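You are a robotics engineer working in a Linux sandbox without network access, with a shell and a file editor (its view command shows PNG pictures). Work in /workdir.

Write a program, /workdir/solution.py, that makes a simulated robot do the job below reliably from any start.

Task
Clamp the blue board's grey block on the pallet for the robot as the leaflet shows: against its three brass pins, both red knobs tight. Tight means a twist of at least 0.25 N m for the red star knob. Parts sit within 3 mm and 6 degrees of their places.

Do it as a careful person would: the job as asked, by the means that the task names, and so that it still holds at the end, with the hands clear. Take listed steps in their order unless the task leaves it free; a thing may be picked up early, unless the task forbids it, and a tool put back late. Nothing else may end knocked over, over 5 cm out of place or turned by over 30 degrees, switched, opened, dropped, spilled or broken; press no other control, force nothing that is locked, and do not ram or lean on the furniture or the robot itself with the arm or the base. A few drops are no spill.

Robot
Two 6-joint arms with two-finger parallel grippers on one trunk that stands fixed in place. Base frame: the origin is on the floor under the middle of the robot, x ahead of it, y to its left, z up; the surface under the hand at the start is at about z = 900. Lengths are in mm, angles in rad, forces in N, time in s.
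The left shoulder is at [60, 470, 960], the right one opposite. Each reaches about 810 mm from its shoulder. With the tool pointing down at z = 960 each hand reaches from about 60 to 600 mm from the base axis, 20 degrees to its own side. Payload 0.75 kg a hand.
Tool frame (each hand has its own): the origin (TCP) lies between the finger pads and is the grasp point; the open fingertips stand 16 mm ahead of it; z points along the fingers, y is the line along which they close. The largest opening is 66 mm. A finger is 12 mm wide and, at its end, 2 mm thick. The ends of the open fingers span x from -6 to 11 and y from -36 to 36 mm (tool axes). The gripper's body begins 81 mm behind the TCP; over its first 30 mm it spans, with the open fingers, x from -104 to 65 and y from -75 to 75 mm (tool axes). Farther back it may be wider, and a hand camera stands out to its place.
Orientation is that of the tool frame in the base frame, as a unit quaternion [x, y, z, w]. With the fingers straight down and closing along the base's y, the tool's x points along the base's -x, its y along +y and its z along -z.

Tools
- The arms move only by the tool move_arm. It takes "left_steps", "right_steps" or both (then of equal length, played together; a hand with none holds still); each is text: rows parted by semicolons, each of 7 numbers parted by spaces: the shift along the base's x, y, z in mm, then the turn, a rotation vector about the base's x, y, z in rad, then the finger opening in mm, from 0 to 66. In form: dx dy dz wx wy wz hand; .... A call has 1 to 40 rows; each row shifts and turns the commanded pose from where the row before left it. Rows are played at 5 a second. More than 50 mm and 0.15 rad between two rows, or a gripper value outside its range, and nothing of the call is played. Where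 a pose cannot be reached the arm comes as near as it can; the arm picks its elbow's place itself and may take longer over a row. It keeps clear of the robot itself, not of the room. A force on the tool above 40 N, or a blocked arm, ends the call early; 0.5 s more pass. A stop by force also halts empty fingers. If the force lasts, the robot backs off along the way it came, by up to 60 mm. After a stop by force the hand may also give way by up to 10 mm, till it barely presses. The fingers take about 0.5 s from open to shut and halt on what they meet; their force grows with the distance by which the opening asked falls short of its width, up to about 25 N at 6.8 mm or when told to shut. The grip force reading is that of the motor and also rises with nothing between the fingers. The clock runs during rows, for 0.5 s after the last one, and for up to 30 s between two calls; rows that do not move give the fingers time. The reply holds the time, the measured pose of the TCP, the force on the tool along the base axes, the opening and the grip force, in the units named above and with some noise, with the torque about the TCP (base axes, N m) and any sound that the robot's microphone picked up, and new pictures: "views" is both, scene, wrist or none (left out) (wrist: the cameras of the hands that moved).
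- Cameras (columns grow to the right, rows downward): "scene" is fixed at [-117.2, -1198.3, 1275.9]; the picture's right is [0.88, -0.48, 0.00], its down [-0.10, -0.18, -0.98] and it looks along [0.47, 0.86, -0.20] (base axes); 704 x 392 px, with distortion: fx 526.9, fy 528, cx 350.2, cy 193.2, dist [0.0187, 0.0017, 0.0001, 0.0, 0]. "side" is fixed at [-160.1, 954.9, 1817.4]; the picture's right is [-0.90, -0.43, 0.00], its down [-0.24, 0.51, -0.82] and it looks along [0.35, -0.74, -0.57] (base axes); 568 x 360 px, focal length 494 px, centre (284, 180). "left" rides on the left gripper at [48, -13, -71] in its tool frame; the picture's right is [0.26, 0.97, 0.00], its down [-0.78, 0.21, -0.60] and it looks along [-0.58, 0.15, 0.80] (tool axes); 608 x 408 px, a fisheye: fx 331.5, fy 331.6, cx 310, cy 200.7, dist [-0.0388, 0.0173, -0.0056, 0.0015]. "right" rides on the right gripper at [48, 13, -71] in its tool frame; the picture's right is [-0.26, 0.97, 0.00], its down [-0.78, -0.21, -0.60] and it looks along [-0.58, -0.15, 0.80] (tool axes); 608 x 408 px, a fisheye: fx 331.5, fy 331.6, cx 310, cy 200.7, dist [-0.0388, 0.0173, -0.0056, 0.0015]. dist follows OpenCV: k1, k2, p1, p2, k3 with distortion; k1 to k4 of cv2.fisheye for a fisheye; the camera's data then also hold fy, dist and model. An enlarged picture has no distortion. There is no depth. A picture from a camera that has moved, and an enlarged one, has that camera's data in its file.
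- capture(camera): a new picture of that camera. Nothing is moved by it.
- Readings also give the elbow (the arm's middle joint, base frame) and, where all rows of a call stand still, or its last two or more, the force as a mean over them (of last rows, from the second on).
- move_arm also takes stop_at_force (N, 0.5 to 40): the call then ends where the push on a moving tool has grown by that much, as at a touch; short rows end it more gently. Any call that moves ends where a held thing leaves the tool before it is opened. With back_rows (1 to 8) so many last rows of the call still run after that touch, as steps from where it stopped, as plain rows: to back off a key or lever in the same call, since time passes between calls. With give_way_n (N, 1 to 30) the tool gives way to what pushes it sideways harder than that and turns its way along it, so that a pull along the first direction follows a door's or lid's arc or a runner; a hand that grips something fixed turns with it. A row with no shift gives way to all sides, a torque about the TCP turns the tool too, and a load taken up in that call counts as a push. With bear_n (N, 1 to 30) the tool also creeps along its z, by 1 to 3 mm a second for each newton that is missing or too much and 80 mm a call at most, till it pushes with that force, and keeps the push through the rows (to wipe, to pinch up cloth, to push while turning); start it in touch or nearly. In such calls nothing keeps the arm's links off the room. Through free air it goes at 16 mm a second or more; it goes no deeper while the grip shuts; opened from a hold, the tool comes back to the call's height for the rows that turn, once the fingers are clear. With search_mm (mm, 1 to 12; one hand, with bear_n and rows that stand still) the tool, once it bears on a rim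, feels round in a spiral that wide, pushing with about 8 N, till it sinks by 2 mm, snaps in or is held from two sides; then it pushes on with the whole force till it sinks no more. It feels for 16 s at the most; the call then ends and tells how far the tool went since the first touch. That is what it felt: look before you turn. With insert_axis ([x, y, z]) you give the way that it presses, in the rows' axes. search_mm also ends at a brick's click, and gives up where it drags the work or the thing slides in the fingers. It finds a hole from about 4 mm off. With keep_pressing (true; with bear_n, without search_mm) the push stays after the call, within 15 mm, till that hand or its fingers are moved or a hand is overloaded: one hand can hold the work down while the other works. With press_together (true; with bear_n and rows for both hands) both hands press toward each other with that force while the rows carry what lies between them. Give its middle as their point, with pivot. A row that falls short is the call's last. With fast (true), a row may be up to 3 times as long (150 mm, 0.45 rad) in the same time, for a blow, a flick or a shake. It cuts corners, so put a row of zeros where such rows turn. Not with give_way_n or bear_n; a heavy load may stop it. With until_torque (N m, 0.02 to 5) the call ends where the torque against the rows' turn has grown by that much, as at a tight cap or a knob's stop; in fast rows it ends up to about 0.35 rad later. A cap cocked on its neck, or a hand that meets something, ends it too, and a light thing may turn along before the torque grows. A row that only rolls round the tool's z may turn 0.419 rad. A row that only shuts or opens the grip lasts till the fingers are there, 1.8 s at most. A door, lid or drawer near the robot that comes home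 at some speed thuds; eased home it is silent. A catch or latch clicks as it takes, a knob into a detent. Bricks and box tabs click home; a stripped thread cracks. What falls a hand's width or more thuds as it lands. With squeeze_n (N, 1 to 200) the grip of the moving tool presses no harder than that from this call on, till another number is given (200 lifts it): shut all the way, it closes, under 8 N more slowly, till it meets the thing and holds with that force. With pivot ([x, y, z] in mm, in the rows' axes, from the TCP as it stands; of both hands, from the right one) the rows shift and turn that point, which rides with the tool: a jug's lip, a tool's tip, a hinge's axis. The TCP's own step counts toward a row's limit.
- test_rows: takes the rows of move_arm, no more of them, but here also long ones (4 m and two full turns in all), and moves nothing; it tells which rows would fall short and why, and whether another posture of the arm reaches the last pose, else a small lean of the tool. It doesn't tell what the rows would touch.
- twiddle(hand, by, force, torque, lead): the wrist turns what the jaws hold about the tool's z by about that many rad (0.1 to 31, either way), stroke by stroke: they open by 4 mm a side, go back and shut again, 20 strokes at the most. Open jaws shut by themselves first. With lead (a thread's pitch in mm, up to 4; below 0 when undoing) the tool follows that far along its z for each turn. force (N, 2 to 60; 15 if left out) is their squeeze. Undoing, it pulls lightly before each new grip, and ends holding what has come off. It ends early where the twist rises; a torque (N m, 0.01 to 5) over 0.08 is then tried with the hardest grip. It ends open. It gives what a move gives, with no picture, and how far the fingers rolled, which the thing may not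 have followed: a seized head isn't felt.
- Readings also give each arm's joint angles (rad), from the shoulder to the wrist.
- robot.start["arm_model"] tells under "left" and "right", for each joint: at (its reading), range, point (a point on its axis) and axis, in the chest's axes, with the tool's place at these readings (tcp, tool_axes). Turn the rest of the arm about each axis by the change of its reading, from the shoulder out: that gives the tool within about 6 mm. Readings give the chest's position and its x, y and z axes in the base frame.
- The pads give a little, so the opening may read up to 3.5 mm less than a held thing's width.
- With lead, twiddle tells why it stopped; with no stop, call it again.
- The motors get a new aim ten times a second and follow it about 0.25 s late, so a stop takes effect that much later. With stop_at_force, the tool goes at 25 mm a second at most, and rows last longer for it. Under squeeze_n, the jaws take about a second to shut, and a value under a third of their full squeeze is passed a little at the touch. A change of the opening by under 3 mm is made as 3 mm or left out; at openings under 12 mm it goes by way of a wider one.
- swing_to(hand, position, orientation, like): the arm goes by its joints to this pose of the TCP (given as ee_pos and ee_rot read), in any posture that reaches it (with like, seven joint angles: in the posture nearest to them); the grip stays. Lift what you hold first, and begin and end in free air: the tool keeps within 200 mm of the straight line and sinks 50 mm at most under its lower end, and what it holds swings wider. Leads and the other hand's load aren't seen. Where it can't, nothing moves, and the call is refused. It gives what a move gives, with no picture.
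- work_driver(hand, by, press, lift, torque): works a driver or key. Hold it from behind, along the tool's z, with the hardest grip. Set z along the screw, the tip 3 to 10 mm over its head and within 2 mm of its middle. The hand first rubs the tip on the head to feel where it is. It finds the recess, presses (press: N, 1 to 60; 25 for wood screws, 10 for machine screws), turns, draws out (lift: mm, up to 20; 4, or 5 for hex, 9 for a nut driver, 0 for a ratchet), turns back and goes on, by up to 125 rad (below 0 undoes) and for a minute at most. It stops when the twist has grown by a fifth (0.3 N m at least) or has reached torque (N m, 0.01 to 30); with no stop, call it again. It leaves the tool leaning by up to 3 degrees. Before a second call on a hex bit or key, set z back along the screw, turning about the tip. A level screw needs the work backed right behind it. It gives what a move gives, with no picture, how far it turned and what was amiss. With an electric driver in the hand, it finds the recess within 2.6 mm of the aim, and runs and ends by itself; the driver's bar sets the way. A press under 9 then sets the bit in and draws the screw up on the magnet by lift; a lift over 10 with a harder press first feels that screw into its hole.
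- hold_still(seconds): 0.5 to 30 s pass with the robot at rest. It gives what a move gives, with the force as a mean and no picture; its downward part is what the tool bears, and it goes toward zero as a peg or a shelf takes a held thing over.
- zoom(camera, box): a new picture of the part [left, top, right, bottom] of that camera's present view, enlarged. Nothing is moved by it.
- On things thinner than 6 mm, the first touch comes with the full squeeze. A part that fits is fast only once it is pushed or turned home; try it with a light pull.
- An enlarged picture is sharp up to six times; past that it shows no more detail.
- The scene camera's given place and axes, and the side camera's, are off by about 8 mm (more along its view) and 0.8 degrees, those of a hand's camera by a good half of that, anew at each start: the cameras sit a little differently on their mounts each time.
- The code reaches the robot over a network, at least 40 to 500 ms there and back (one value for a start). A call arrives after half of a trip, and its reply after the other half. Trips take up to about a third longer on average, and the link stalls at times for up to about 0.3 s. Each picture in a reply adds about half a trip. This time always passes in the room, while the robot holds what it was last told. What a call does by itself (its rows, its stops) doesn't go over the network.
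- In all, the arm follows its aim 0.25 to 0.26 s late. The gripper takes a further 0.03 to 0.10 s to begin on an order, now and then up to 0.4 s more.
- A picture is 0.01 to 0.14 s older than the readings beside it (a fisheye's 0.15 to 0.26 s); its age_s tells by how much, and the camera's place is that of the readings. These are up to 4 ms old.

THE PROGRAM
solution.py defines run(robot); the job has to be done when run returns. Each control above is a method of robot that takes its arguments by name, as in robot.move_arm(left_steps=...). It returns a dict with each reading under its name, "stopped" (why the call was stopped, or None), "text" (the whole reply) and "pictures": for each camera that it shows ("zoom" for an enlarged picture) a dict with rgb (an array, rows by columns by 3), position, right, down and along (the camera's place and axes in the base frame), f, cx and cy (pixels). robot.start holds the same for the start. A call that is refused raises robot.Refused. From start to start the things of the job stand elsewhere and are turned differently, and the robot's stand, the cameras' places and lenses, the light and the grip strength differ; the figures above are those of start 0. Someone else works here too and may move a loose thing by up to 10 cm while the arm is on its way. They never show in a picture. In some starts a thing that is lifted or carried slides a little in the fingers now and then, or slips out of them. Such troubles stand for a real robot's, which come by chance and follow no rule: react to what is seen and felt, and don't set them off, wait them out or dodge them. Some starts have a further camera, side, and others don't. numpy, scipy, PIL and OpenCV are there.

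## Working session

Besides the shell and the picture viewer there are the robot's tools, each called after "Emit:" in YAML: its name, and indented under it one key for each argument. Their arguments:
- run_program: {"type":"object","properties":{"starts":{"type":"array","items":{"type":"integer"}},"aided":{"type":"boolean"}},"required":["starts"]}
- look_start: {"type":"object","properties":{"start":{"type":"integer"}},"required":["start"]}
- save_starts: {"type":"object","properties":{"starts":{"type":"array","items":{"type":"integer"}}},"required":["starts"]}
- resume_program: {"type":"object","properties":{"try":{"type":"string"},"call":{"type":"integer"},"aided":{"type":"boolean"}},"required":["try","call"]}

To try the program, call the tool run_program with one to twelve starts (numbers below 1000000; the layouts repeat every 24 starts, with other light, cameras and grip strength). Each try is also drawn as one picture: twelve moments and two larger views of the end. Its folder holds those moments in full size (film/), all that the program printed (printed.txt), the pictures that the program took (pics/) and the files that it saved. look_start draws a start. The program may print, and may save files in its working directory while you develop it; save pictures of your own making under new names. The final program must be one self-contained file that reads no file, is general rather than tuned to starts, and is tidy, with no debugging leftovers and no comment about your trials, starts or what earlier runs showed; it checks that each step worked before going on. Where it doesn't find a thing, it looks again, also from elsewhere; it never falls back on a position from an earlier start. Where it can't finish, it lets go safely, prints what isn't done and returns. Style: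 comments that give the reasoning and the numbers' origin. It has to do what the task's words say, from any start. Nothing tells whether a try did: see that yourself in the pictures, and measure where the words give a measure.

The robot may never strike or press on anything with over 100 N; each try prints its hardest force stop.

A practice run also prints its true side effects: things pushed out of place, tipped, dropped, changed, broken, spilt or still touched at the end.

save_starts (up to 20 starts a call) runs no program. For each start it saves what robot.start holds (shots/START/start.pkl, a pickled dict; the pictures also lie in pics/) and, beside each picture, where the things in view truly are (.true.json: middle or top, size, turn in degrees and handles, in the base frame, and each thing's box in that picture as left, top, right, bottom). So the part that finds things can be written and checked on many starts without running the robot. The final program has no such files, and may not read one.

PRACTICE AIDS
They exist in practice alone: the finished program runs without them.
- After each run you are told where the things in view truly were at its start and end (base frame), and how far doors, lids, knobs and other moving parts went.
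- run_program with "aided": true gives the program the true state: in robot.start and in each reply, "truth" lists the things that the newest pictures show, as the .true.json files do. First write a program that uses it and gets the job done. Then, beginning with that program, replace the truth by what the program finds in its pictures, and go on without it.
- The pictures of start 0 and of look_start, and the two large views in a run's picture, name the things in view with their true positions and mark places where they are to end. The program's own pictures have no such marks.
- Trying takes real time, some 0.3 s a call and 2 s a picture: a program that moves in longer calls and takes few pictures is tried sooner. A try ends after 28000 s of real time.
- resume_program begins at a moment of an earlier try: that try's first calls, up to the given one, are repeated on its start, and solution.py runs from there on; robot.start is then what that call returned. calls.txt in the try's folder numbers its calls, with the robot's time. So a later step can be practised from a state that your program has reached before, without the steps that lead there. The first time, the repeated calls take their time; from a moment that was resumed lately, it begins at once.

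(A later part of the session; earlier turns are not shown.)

```bash
cd /workdir && ls && wc -l src/*.py && cat src/70_job.py
```

```text
a1.py
a10.py
a11.py
a12.py
a13.py
a14.py
a15.py
a16.py
a17.py
a2.py
a3.py
a4.py
a5.py
a6.py
a7.py
a8.py
a9.py
build.py
bviews.pkl
dev
lg.sh
lib.py
m.png
m2.png
mont.py
pics
pnp.pkl
runs
shots
solution.py
src
start0
tr.py
views.pkl
   80 src/10_geometry.py
  130 src/20_shapes.py
  132 src/25_things.py
  156 src/30_vision.py
   43 src/35_terrain.py
  130 src/37_search.py
  319 src/40_arm.py
  310 src/50_scene.py
  119 src/60_plan.py
  280 src/70_job.py
 1699 total
# ---------------------------------------------------------------- the job

PITCH = 1.5  # of the M10 studs


class Job(Scene):

    def holds(self, arm, since):
        """Make sure that the fingers still have their load; the pads give up to 3.5 mm."""
        part = arm.load
        if not -6 < arm.width - part.kind.width < 3:
            arm.load = None
            self.lose(part, "is not in the fingers", np.linspace(since[:3, 3], arm.tool[:3, 3], 8))

    def check_load(self, arm):
        """See in a close-up how the load sits in the fingers; tell how far it has slid."""
        part, tool = arm.load, arm.tool
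        self.holds(arm, tool)
        local = apply(inv(arm.camera(arm.posture)) @ tool @ part.held, part.kind.corners)
        tangents = local[:, :2] / local[:, 2:]
        half = min(np.ptp(tangents, axis=0).max() / 2 + 0.15, 0.75)
        view = self.view(arm, (tangents.min(0) + tangents.max(0)) / 2, half)
        fits = []
        # It can slide along the pads and turn between them: a little, or else farther.
        for slide, twist, tries in (2, 0.05, 8), (5, 0.2, 40):
            if not fits or fits[0].merit < 0.5:
                prior = spread([slide, 0.5, slide, 0.015, twist, 0.015], tool[:3, :3])
                fits.append(best_fit(part.kind, tool @ part.held, prior, [view], self.things(), tries, (24, 14, 9, 5, 3)))
        fit = fits[-1] if fits[-1].merit > fits[0].merit + 0.08 else fits[0]
        say("   load", view.number, part.kind.name, fit.seen, *[f.merit for f in fits], gap(part.held, inv(tool) @ fit.T) * [1, 1, 1, 57, 57, 57])  #DBG
        keep("fit", n=view.number, cam=view.T, tool=tool, kind=part.kind.name, T=fit.T, T0=tool @ part.held, load=True)  #DBG
        before = apply(part.held, part.kind.corners)
        if fit.merit > 0.25:
            part.held = inv(tool) @ fit.T
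        return norm(apply(part.held, part.kind.corners) - before, axis=1).max()

    def hover(self, arm, part, grip):
        """Bring the open hand over a part, and see that it and those round it are as they were."""
        cleared = []
        while True:
            height = apply(part.T, part.kind.corners)[:, 2].max() - (part.T @ grip)[2, 3] + 40
            self.go(arm, arm.raised(arm.solve(part.T @ grip), height), 66)
            view = self.look(arm)
            doubted = [part] * (not self.refit(part, [view])) + self.doubted(view)
            doubted = [other for other in doubted if other not in cleared]
            if not doubted:
                return
            self.confirm(doubted[0])
            cleared.append(doubted[0])

    def pick(self, move):
        arm, part = move.arm, move.part
        self.hover(arm, part, move.grip)
        arm.opening = move.opening
        arm.reach(part.T @ move.grip)
        arm.fingers(0)
        say("   shut", arm.width, arm.push, arm.reply[arm.name + "_grasp_force"])  #DBG
        # The pads centre the part and square it up; along them it stays as it was met.
        aside = gap(inv(move.grip), inv(arm.tool) @ part.T)
        part.held, arm.load = nudge(inv(move.grip), aside * [1, 0, 1, 0, 1, 0]), part
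        self.holds(arm, part.T)
        arm.rise(part.kind.entry + 10)
        say("   lifted", arm.width, gap(part.T, arm.tool @ part.held)[:3], arm.push)  #DBG
        self.holds(arm, part.T)

    def lower(self, arm, T, entry):
        """Lower the load to T till it bears there, stirring where it catches; tell whether it did."""
        part = arm.load
        seat = shift(z=apply(T, part.kind.corners)[:, 2].min() - T[2, 3]) @ T
        foot = part.held @ inv(T) @ seat
        if part.kind is BLOCK and norm(T[:2, 3]) < 1:
            # Down past the pins with 2.5 mm to spare, then lightly against them.
            for height in 32, 8:
                arm.reach(shift(-2.5, -2.5, height) @ seat, foot, 1, 3)
            seat, entry = shift(0.7, 0.7) @ seat, -np.inf
            for _ in range(2):
                arm.sink(seat, foot, 0)
        else:
            arm.reach(shift(z=entry + 4.5) @ seat, foot, 0.6, 2)
        free, height, circles = arm.push, gap(seat, arm.tool @ foot)[2], [1.5, 2.5, 3.5, 4.5]
        for _ in range(30):
            # Once it has entered, the hole steers it.
            height = arm.sink(seat, foot, 3, 0.6 * (height > entry - 4))[2]
            self.holds(arm, T)
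            if arm.push < free + 6:
                continue
            if height < 3 or not circles:
                break
            angles = np.arange(11) * np.pi / 4
            radii = circles.pop(0) * np.r_[0.5, np.ones(9), 0]
            arm.jog(foot, np.c_[radii * np.cos(angles), radii * np.sin(angles), np.zeros((11, 4))])
            say("      STIR", gap(seat, arm.tool @ foot)[:3], arm.push)  #DBG
        say("   put", part.kind.name, gap(seat, arm.tool @ foot) * [1, 1, 1, 57, 57, 57], arm.push - free)  #DBG
        return abs(height) < 3.5, free

    @staticmethod
    def ease(arm, free):
        """Take back the push on the load, so that the hand does not sink when it opens."""
        for _ in range(4):
            if arm.push > free + 3:
                arm.jog(np.eye(4), [0, 0, 2.5, 0, 0, 0])

    @staticmethod
    def swing(arm, axis, angle, **options):
        """Turn the hand about an upright axis, rising or sinking as the thread does."""
        angles = np.linspace(0, angle, int(abs(angle) / 0.05) + 2)
        screw = shift(*axis[:2], PITCH * angles / (2 * np.pi)) @ turn(EZ, angles) @ shift(*-axis[:2])
        before = arm.tool
        arm.follow(arm.solve(screw @ before), **options)
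        return angle / 2 + wrap(yaw_of((arm.tool @ inv(before))[:, 0]) - angle / 2)

    def start_thread(self, arm, axis, free):
        """Turn the knob that bears on its stud, and try with a light pull whether it has caught."""
        self.swing(arm, axis, -FIRST_TURN, pace=18, rest=1)
        level = arm.tool[2, 3]
        for _ in range(8):
            arm.jog(np.eye(4), [0, 0, 2.5, 0, 0, 0])
            say("      pull", arm.tool[2, 3] - level, arm.push - free)  #DBG
            if arm.tool[2, 3] > level + 4:
                return False
            if arm.push < free - 5:
                arm.jog(np.eye(4), [0, 0, -3, 0, 0, 0])
                break
        return True

    def put(self, arm, places):
        """Put the load down at one of the places, or else at a rest, and see that it is there."""
        part, kind = arm.load, arm.load.kind
        for _ in range(6):
            terrain = self.terrain()
            choice = landing(arm, places, terrain) or landing(arm, rests(self, kind, terrain), terrain)
            if not choice:
                raise Setback(f"the {kind.name} sits too badly in the fingers")
            (place, T, opening), since = choice, arm.tool
            self.go(arm, arm.raised(arm.solve(T @ inv(part.held)), 36 if kind is BLOCK else place.entry + 20), 0)
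            self.holds(arm, since)
            self.look(arm)
            if self.check_load(arm) > 4:
                continue
            seated, free = self.lower(arm, shift(z=place.entry) @ T, 0) if kind is KNOB else self.lower(arm, T, place.entry)
            if seated and kind is KNOB and place.goal is not None:
                seated = self.start_thread(arm, T[:3, 3], free)
                T = shift(*T[:3, 3] + place.entry * EZ) @ turn(EZ, yaw_of((arm.tool @ part.held)[:, 0]))
            if seated:
                break
            arm.rise(place.entry + 10)
        else:
            raise Setback(f"the {kind.name} does not go into its place")
        self.ease(arm, free)
        arm.fingers(opening)
        part.T, part.held, arm.load = T, None, None
        arm.rise(45)
        arm.fingers(66)
        if not self.refit(part, [self.look(arm)]):
            self.confirm(part)

    def screw_down(self, knob):
        """Turn a knob clockwise, stroke by stroke, till it is tight."""
        arm, grip, high, low = widest_swing(self, knob)
        axis, yaw = KNOB.goals[knob.goal][:3, 3], yaw_of(knob.T[:, 0])
        say("SCREW", arm.name, np.arccos(-grip[2, 2]) / DEG, high / DEG, low / DEG)  #DBG
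        for stroke in range(70):
            # The pads lie flat on a lobe, or across two, every 30 degrees.
            start = high - (high - yaw + 5 * DEG) % (30 * DEG) + 5 * DEG
            if stroke:
                self.swing(arm, axis, start - yaw, pace=35, rest=1)
            else:
                self.hover(arm, knob, turn(EZ, start - yaw) @ grip)
            arm.reach(shift(*axis[:2], knob.T[2, 3]) @ turn(EZ, start) @ grip, np.eye(4), 1.8, 2.5)
            arm.fingers(0)
            if abs(arm.width - KNOB.width) > 7:
                self.lose(knob, "is not on its stud", axis)
            turned = self.swing(arm, axis, low - start, pace=25, until_torque=0.3)
            say("   stroke", stroke, turned / DEG, knob.T[2, 3], arm.width, arm.force, arm.torque, arm.stopped)  #DBG
            if arm.stopped or arm.torque[2] > 0.3:
                for _ in range(12):
                    turned += self.swing(arm, axis, -2.5 * DEG, rest=1)
                    say("      tighten", turned / DEG, arm.width, arm.force, arm.torque)  #DBG
                    if arm.torque[2] > 0.7:
                        knob.tight = True
                        break
            yaw = start + turned
            knob.T = shift(z=max(PITCH * turned / (2 * np.pi), axis[2] - knob.T[2, 3])) @ knob.T @ turn(EZ, turned)
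            arm.fingers(62)
            if knob.tight:
                arm.rise(40)
                return
        raise Setback("a knob does not get tight")

    def note_goals(self):
        """Mark the parts that are at a goal, with half a millimetre and a degree in hand."""
        for part in self.parts:
            part.goal = None
            for number, goal in enumerate(part.kind.goals if part.kind in KINDS else []):
                off = part.T[:3, 3] - goal[:3, 3]
                if part.kind is KNOB:  # anywhere along its thread
                    off[2] -= np.clip(off[2], 0, KNOB.entry)
                axes = [2] if part.kind.round or part.kind is KNOB else [0, 2]
                askew = norm((goal @ part.kind.twins - part.T)[:, :3, axes], axis=1).max(1).min()
                if norm(off) < 2.5 and askew < 5 * DEG:
                    part.goal = number

    def advance(self, kind):
        """Bring a part of this kind one move nearer to a free goal, the easiest one first."""
        own = [part for part in self.parts if part.kind is kind]
        spins = turn(EZ, np.arange(0, 60 if kind is KNOB else 1, 15) * DEG)
        ends = [Place(T @ spin, kind.entry, number) for number, T in enumerate(kind.goals)
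                for spin in spins if all(part.goal != number for part in own)]
        move = min((plan(self, part, ends) for part in own if part.goal is None), key=lambda move: move.cost)
        if np.isinf(move.cost):
            raise Setback(f"no {kind.name} lies so that it can be gripped")
        say("MOVE", kind.name, move.arm.name, np.arccos(-(move.part.T @ move.grip)[2, 2].clip(-1, 1)) / DEG, move.opening)  #DBG
        self.pick(move)
        self.put(move.arm, ends if move.place.goal is not None else [move.place])

    def assemble(self):
        """Do whatever comes next in the leaflet, till nothing is left."""
        while True:
            self.find_lost()
            self.note_goals()
            keep("state", state=self.calibration.state, cov=self.calibration.cov, parts=[(p.kind.name, p.T, p.held, p.goal, p.tight) for p in self.parts])  #DBG
            slack = [p for p in self.parts if p.kind is KNOB and p.goal is not None and not p.tight]
            left = [kind for kind in KINDS if any(p.kind is kind and p.goal is None for p in self.parts)]
            if slack:
                self.screw_down(slack[0])
            elif left:
                self.advance(left[0])
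            else:
                return

    def inspect(self):
        """Look the finished pallet over from three sides."""
        parts, views = [part for part in self.parts if part.kind in KINDS], []
        points = np.vstack([apply(part.T, part.kind.points[::9]) for part in parts])
        for _ in range(3):
            views.append(self.look_at(points, 220, views))
        for part in parts:
            if not self.refit(part, views):
                self.confirm(part)
        self.note_goals()
        if self.undone():
            raise Setback("a part is out of place")

    def undone(self):
        """What is not done, in words."""
        counts = [(kind, sum(p.kind is kind and p.goal is not None and (p.tight or kind is not KNOB)
                             for p in self.parts)) for kind in KINDS]
        return ", ".join(f"{len(kind.goals) - done} x {kind.name}" for kind, done in counts
                         if done < len(kind.goals))

    def let_go(self):
        """Set down what is held, on whatever is under it, and draw the hand back."""
        for arm in self.out:
            if arm.load:
                part, free = arm.load, arm.push
                for _ in range(60):
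                    if arm.push < free + 6:
                        arm.sink(arm.tool, np.eye(4), 4)
                part.T, part.held, arm.load = arm.tool @ part.held, None, None
            if arm.opening == 0:
                arm.fingers(min(arm.width + 10, 66))
            arm.rise(30)


def run(robot):
    job = Job(robot)
    for _ in range(12):
        try:
            if not job.parts:
                job.take_stock()
            job.assemble()
            job.inspect()
            break
        except (Setback, robot.Refused) as trouble:
            print(f"Setback: {trouble}.")
            say("SETBACK", trouble)  #DBG
            job.let_go()
    for arm in job.arms:
        job.park(arm)
    print(f"Not done: {job.undone()}." if job.undone() else "The block is clamped.")
```

```bash
cd /workdir && cat src/50_scene.py
```

```text
# ---------------------------------------------------------------- what the robot knows

class Part:
    def __init__(self, kind, T):
        self.kind, self.T = kind, T
        self.held = None  # its pose in the tool frame, while a hand holds it
        self.goal = None  # its place on the pallet, once it is seen to be there
        self.tight = False  # for a knob


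class Scene:
    """The arms, the things found so far, and the ways to look at them."""

    def __init__(self, robot):
        self.calibration = Calibration()
        self.arms = [Arm(robot, name, self.calibration) for name in ("left", "right")]
        self.out = list(self.arms)  # the arms that are not parked
        self.random = np.random.default_rng(0)
        self.fixtures, self.parts, self.clutter = {}, [], []
        self.last_seen = {}  # for a kind of which a part is lost: points where it was

    def missing(self, kind):
        return len(kind.goals if kind in KINDS else [kind]) - sum(p.kind is kind for p in self.parts)

    def things(self, *without):
        """The shapes and poses of all that was found and is not in a hand."""
        return ([(shape, place(None)) for shape, place in self.fixtures.items() if shape not in without]
                + [(p.kind, p.T) for p in self.parts if p.held is None and p not in without])

    def terrain(self, *without):
        unseen = [(UNSEEN, np.eye(4))] * any(map(self.missing, KINDS))
        return Terrain(self.things(*without) + self.clutter + unseen)

    def park(self, arm):
        if arm in self.out:
            beside = shift(*arm.shoulder + [230, 0, 200]) @ turn(EY, np.pi)
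            arm.travel(arm.joints(beside), self.terrain())
            self.out.remove(arm)

    def go(self, arm, posture, opening):
        """Only one arm at a time is over the work."""
        for other in self.arms:
            if other is not arm:
                self.park(other)
        self.out, arm.opening = [arm], opening
        arm.travel(posture, self.terrain())

    def viewpoint(self, arm, points, near, earlier=(), without=()):
        """The posture whose picture adds most to the earlier views of the points, and how much."""
        a, b, c, d = self.random.random((4, 4000))
        cameras = (pose(p=self.random.choice(points, len(a))) @ turn(EZ, 2 * np.pi * a)
                   @ turn(EY, np.sqrt(b)) @ shift(z=near * (0.9 + 1.3 * c ** 2))
                   @ turn(EY, np.pi) @ turn(EZ, 2 * np.pi * d) @ turn(EX, -0.2))
        tools = cameras @ inv(self.calibration.errors(arm)[2])
        q = arm.solve(tools)
        picks = np.flatnonzero((arm.slack(q) > 0) & (tools[:, 2, 2] < -0.6))[:300]
        picks = picks[self.terrain().headroom(tools[picks], arm.outline(), 12)[0] > 25]
        if not len(picks):
            return None, 0
        cameras, q = cameras[picks], q[picks]
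        terrain = Terrain(self.things(*without))
        worth = sight(cameras, points, near, terrain, arm.blind)
        rays = unit(cameras[:, None, :3, 3] - points)
        for view in earlier:
            # A second view is worth half, and only if it comes from 30 degrees away.
            apart = norm(rays - unit(view.T[:3, 3] - points), axis=2)
            had = sight(view.T[None], points, near, terrain, view.arm.blind)
            worth *= 1 - np.minimum(2 * had, 1) * (1 - np.minimum(apart, 0.5))
        worth = worth.mean(1)
        best = np.argmax(worth * (1 - 0.06 * np.abs(q - arm.posture).max(1)))
        return q[best], worth[best]

    def view(self, arm, *window):
        view = View(arm.picture(*window), np.eye(4))
        view.arm, view.posture, view.fingers = arm, arm.posture, hand_shape(arm.width, True)
        view.number = TRACE["n"] = TRACE["n"] + 1  #DBG
        keep("view", arm=arm.name, q=arm.posture, width=arm.width, pic=view.picture, n=view.number)  #DBG
        return self.placed(view)

    def placed(self, view):
        """The view, with its camera where the calibration now puts it."""
        view.T = view.arm.camera(view.posture)
        view.hand = [(view.fingers, view.arm.tool_at(view.posture))]
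        return view

    def look(self, arm):
        """Take a wide picture, and learn from it where its camera truly is."""
        view = self.view(arm)
        self.calibration.loosen(arm, 0.001)
        for shape, place in self.fixtures.items():
            self.register(view, shape, place, self.things(shape) + arm.carried())
        keep("look", n=view.number, T=view.T, tool=arm.tool, state=self.calibration.state, cov=self.calibration.cov, parts=[(p.kind.name, p.T if p.held is None else arm.tool @ p.held) for p in self.parts])  #DBG
        return view

    def look_at(self, points, near, earlier=(), without=(), arms=None):
        """Look at points from a new side, with the arm that sees them best."""
        offers = [(*self.viewpoint(arm, points, near, earlier, without), arm)
                  for arm in arms or self.arms]
        posture, _, arm = max(offers, key=lambda offer: offer[1] * (1 + (offer[2] in self.out)))
        if posture is None:
            raise Setback("no place to look from")
        self.go(arm, posture, 66)
        return self.look(arm)

    def register(self, view, shape, place, others, least=60):
        """Fit a fixture, and correct the calibration by the fit."""
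        def relation(state):
            return inv(view.arm.camera(view.posture, state)) @ place(state)

        # From afar the view is so flat that wrong fits look good too.
        if norm(relation(None)[:3, 3]) > 520 or len(view.edges(shape, place(None), others)) < least:
            return False
        T, _, prior = self.calibration.expect(relation)
        # The encoders' steps of 1.5 mrad blur each single view.
        prior = prior + spread([0.3] * 3 + [0.001] * 3)
        own = view.from_camera(others)
        vague = np.trace(prior[:3, :3]) > 16
        fit = (best_fit(shape, T, prior, [own], (), 16, (70, 50, 30, 16, 9, 5, 3)) if vague
               else Fit(shape, T, prior, [own], (), (9, 5, 3)))
        good = fit.seen >= least and fit.support > (0.55 if vague else 0.4)
        say("   reg", view.number, shape.name, vague, fit.seen, fit.support, gap(inv(T), inv(fit.T)) * [1, 1, 1, 57, 57, 57])  #DBG
        if good:
            self.calibration.learn(relation, fit.T, prior, fit.cov)
            self.placed(view)
        return good

    def register_fingers(self, arm, views):
        """Learn the camera's seat from the open fingers, seen against all those backgrounds."""
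        def relation(state):
            return inv(self.calibration.errors(arm, state)[2])

        T, _, prior = self.calibration.expect(relation)
        own = [view.from_camera() for view in views]
        for view in own:
            view.hand = []
        fit = best_fit(views[0].fingers, T, prior, own, (), 30, (24, 14, 9, 5, 3))
        say("fingers", arm.name, fit.seen, fit.support, gap(T, fit.T) * [1, 1, 1, 57, 57, 57], np.diag(prior)[:3] ** 0.5)  #DBG
        if fit.support < 0.5:
            raise Setback(f"the {arm.name} camera does not show its fingers")
        self.calibration.learn(relation, fit.T, prior, fit.cov)

    def spot_fixtures(self, view):
        """Try yellow stripes for the pallet, then blue patches for the board.

        Returns points on those that did not fit, which are worth a better look.
        """
        calibration, hints = self.calibration, []
        across = turn(EZ, -np.pi / 2)
        if PALLET not in self.fixtures:
            for T, length, width in list(view.patches(YELLOW, 0.25, 0)):
                if 60 < length < 330 and width < 40:
                    T, before = T @ across @ shift(55), calibration.state.copy()
                    calibration.centre_on(T, self.arms)
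                    if self.register(self.placed(view), PALLET, lambda _: np.eye(4), (), 250):
                        self.fixtures[PALLET] = lambda _: np.eye(4)
                        self.clutter = [(BEHIND, np.eye(4))]
                        return self.spot_fixtures(view)
                    calibration.state = before
                    self.placed(view)
                    hints.append(apply(T, PALLET.marks[1][:, :3]))
        elif BOARD not in self.fixtures:
            for T, length, width in list(view.patches(BLUE, 0.2, BOARD_TOP)):
                if 60 < width and length < 450:
                    T = T @ across
                    calibration.state[:3] = *T[:2, 3], yaw_of(T[:, 0])
                    if length > 250 and self.register(view, BOARD, calibration.board, (), 200):
                        self.fixtures[BOARD] = calibration.board
                        break
                    hints.append(apply(T, SLAB.samples[::8, :3] * [1, 1, 0]))
        return hints

    def find_fixtures(self):
        self.calibration.reset()
        self.fixtures, self.clutter = {}, [(UNSEEN, shift(1040, 0, 200))]
        bench = np.mgrid[350:620:30, -400:401:30, 900:901].reshape(3, -1).T
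        views, hints = [], []
        for _ in range(16):
            hinted = bool(hints)
            points = hints.pop(0) if hinted else apply(self.calibration.errors(self.arms[0])[0], bench)
            views.append(self.look_at(points + 25 * EZ, 300, () if hinted else [*map(self.placed, views)]))
            known = len(self.fixtures)
            fresh = self.spot_fixtures(views[-1])
            if BOARD in self.fixtures:
                return
            if not hinted or len(self.fixtures) > known:
                hints = fresh
        raise Setback("the pallet and the board were not found")

    def ground(self, border, step):
        """A grid of points over the fixtures and a border round them."""
        grid = np.mgrid[-400:300:step, -800:801:step, 5:6].reshape(3, -1).T.astype(float)
        return grid[np.any([shape.distance(apply(inv(place(None)), grid)) < border
                            for shape, place in self.fixtures.items()], 0)
                    & (BEHIND.distance(grid) > 0)]

    def survey(self):
        """Find the fixtures, and calibrate both arms on views that cover them; return the views."""
        self.find_fixtures()
        views = []
        for arm in sorted(self.arms, key=lambda arm: arm not in self.out):
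            own = []
            for _ in range(5):
                own.append(self.look_at(self.ground(55, 25), 230, views + own, arms=[arm]))
            self.register_fingers(arm, own)
            views += own
        for shape, place in self.fixtures.items():
            fit = Fit(shape, place(None), spread([0.5] * 3 + [0.002] * 3),
                      [*map(self.placed, views)], self.things(shape), (3,))
            say("SURVEY", shape.name, fit.seen, fit.merit)  #DBG
            if fit.merit < 0.35:
                raise Setback(f"the views of the {shape.name} do not agree")
        return views

    def refit(self, part, views):
        """Fit a resting part near where it should be; tell whether it is there."""
        kind = part.kind
        fit = best_fit(kind, part.T, resting_doubt(kind, part.T), views, self.things(part), 5)
        say("   refit", [v.number for v in views], kind.name, fit.seen, fit.merit, gap(part.T, fit.T) * [1, 1, 1, 57, 57, 57])  #DBG
        keep("fit", n=views[-1].number, cam=views[-1].T, tool=views[-1].hand[0][1], kind=kind.name, T=fit.T, T0=part.T)  #DBG
        if fit.merit > 0.33:
            part.T = fit.T
        return fit.merit > 0.33

    def lose(self, part, reason, places):
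        self.parts.remove(part)
        self.last_seen[part.kind] = np.atleast_2d(places)
        raise Setback(f"a {part.kind.name} {reason}")

    def confirm(self, part):
        """Look at a part from two sides; if it is not there, it is lost."""
        views = []
        for _ in range(2):
            views.append(self.look_at(apply(part.T, part.kind.points[::3]), 170, views, [part]))
        if not self.refit(part, views):
            self.lose(part, "is not where it was", part.T[:3, 3])

    def doubted(self, view):
        """The parts that a view should show plainly but does not."""
        doubted = []
        for part in self.parts:
            if part.held is None and part.kind in KINDS and norm(part.T[:3, 3] - view.T[:3, 3]) < 350:
                fit = Fit(part.kind, part.T, resting_doubt(part.kind, part.T), [view], self.things(part), (6, 4, 3))
                whole = len(part.kind.edges(apply(inv(part.T), view.T[:3, 3])))
                if fit.seen > 0.6 * whole and fit.support < 0.22:
                    say("   DOUBT", view.number, part.kind.name, part.T[:3, 3], fit.seen, fit.support)  #DBG
                    doubted.append(part)
        return doubted

    def holes(self, kind):
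        """The poses of a pin or a pillar in the holes of the board and of the pallet."""
        if kind not in (PIN, PILLAR):
            return []
        mouths = [self.calibration.board() @ shift(*hole) for hole in BOARD_HOLES]
        mouths += [shift(*hole) for hole in PIN_HOLES + PILLAR_HOLES]
        return [T @ shift(z=kind.foot - kind.entry) for T in mouths]

    def search(self, kind, spots, views):
        """Take in the missing things of a kind that the views show; return a doubtful fit, if any."""
        def vacant(fit):
            core = apply(fit.T, 0.6 * kind.points)
            return all(p.kind.distance(apply(inv(p.T), core)).min() > 0 for p in self.parts)

        seats = kind.goals if kind in (STRAP, KNOB) else self.holes(kind)
        while before := self.missing(kind):
            fits = candidates(kind, spots, views, self.things(), seats)
            say("search", kind.name, len(spots), len(views), *[f"{f.merit:.2f}@{f.T[:3, 3].round()}" for f in fits[:4]])  #DBG
            for fit in fits:
                # True fits come to 0.45 and more, chance ones to less than 0.3.
                if self.missing(kind) and fit.merit > 0.4 and vacant(fit):
                    self.parts.append(Part(kind, fit.T))
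            if self.missing(kind) == before:
                return next((fit for fit in fits if fit.merit > 0.22 and vacant(fit)), None)
        return None

    def seek(self, kind, spots, views, rounds):
        """Search those spots, with further views of them and of what is doubtful while a part is missing."""
        doubtful = self.search(kind, spots, views) if views else None
        for _ in range(rounds):
            if not self.missing(kind):
                return
            targets = [(self.random.choice(spots, 200), 220)] * 3
            if doubtful:
                targets[:1] = [(apply(doubtful.T, kind.points[::3]), 180)] * 2
            for points, near in targets:
                views.append(self.look_at(points, near, views))
            doubtful = self.search(kind, spots, views)

    def take_stock(self):
        """Find the parts on and round the board: the plainest first, since each explains edges away."""
        views, spots = self.survey(), self.ground(150, 4)
        off = BOARD.distance(apply(inv(self.calibration.board()), spots))
        for kind in KNOB, STRAP, BLOCK:
            self.search(kind, spots[off < 20], views)
        for thing in HANDLE, TIN:
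            self.search(thing, spots[(off > 20) & (off < 110)][::3] + 40 * EX, views)
        for kind in KNOB, STRAP, BLOCK, PIN, PILLAR:
            self.seek(kind, spots[off < 85], views, 2)

    def find_lost(self):
        """Look for missing parts: first round where they were last, then all over."""
        for kind in filter(self.missing, KINDS):
            spots, views = self.ground(190, 4), []
            if kind in self.last_seen:
                off = norm(spots[:, None, :2] - self.last_seen.pop(kind)[:, :2], axis=2).min(1)
                self.seek(kind, spots[off < off.min() + 120], views, 2)
            self.seek(kind, spots, views, 4)
            if self.missing(kind):
                raise Setback(f"a {kind.name} is nowhere to be seen")
```

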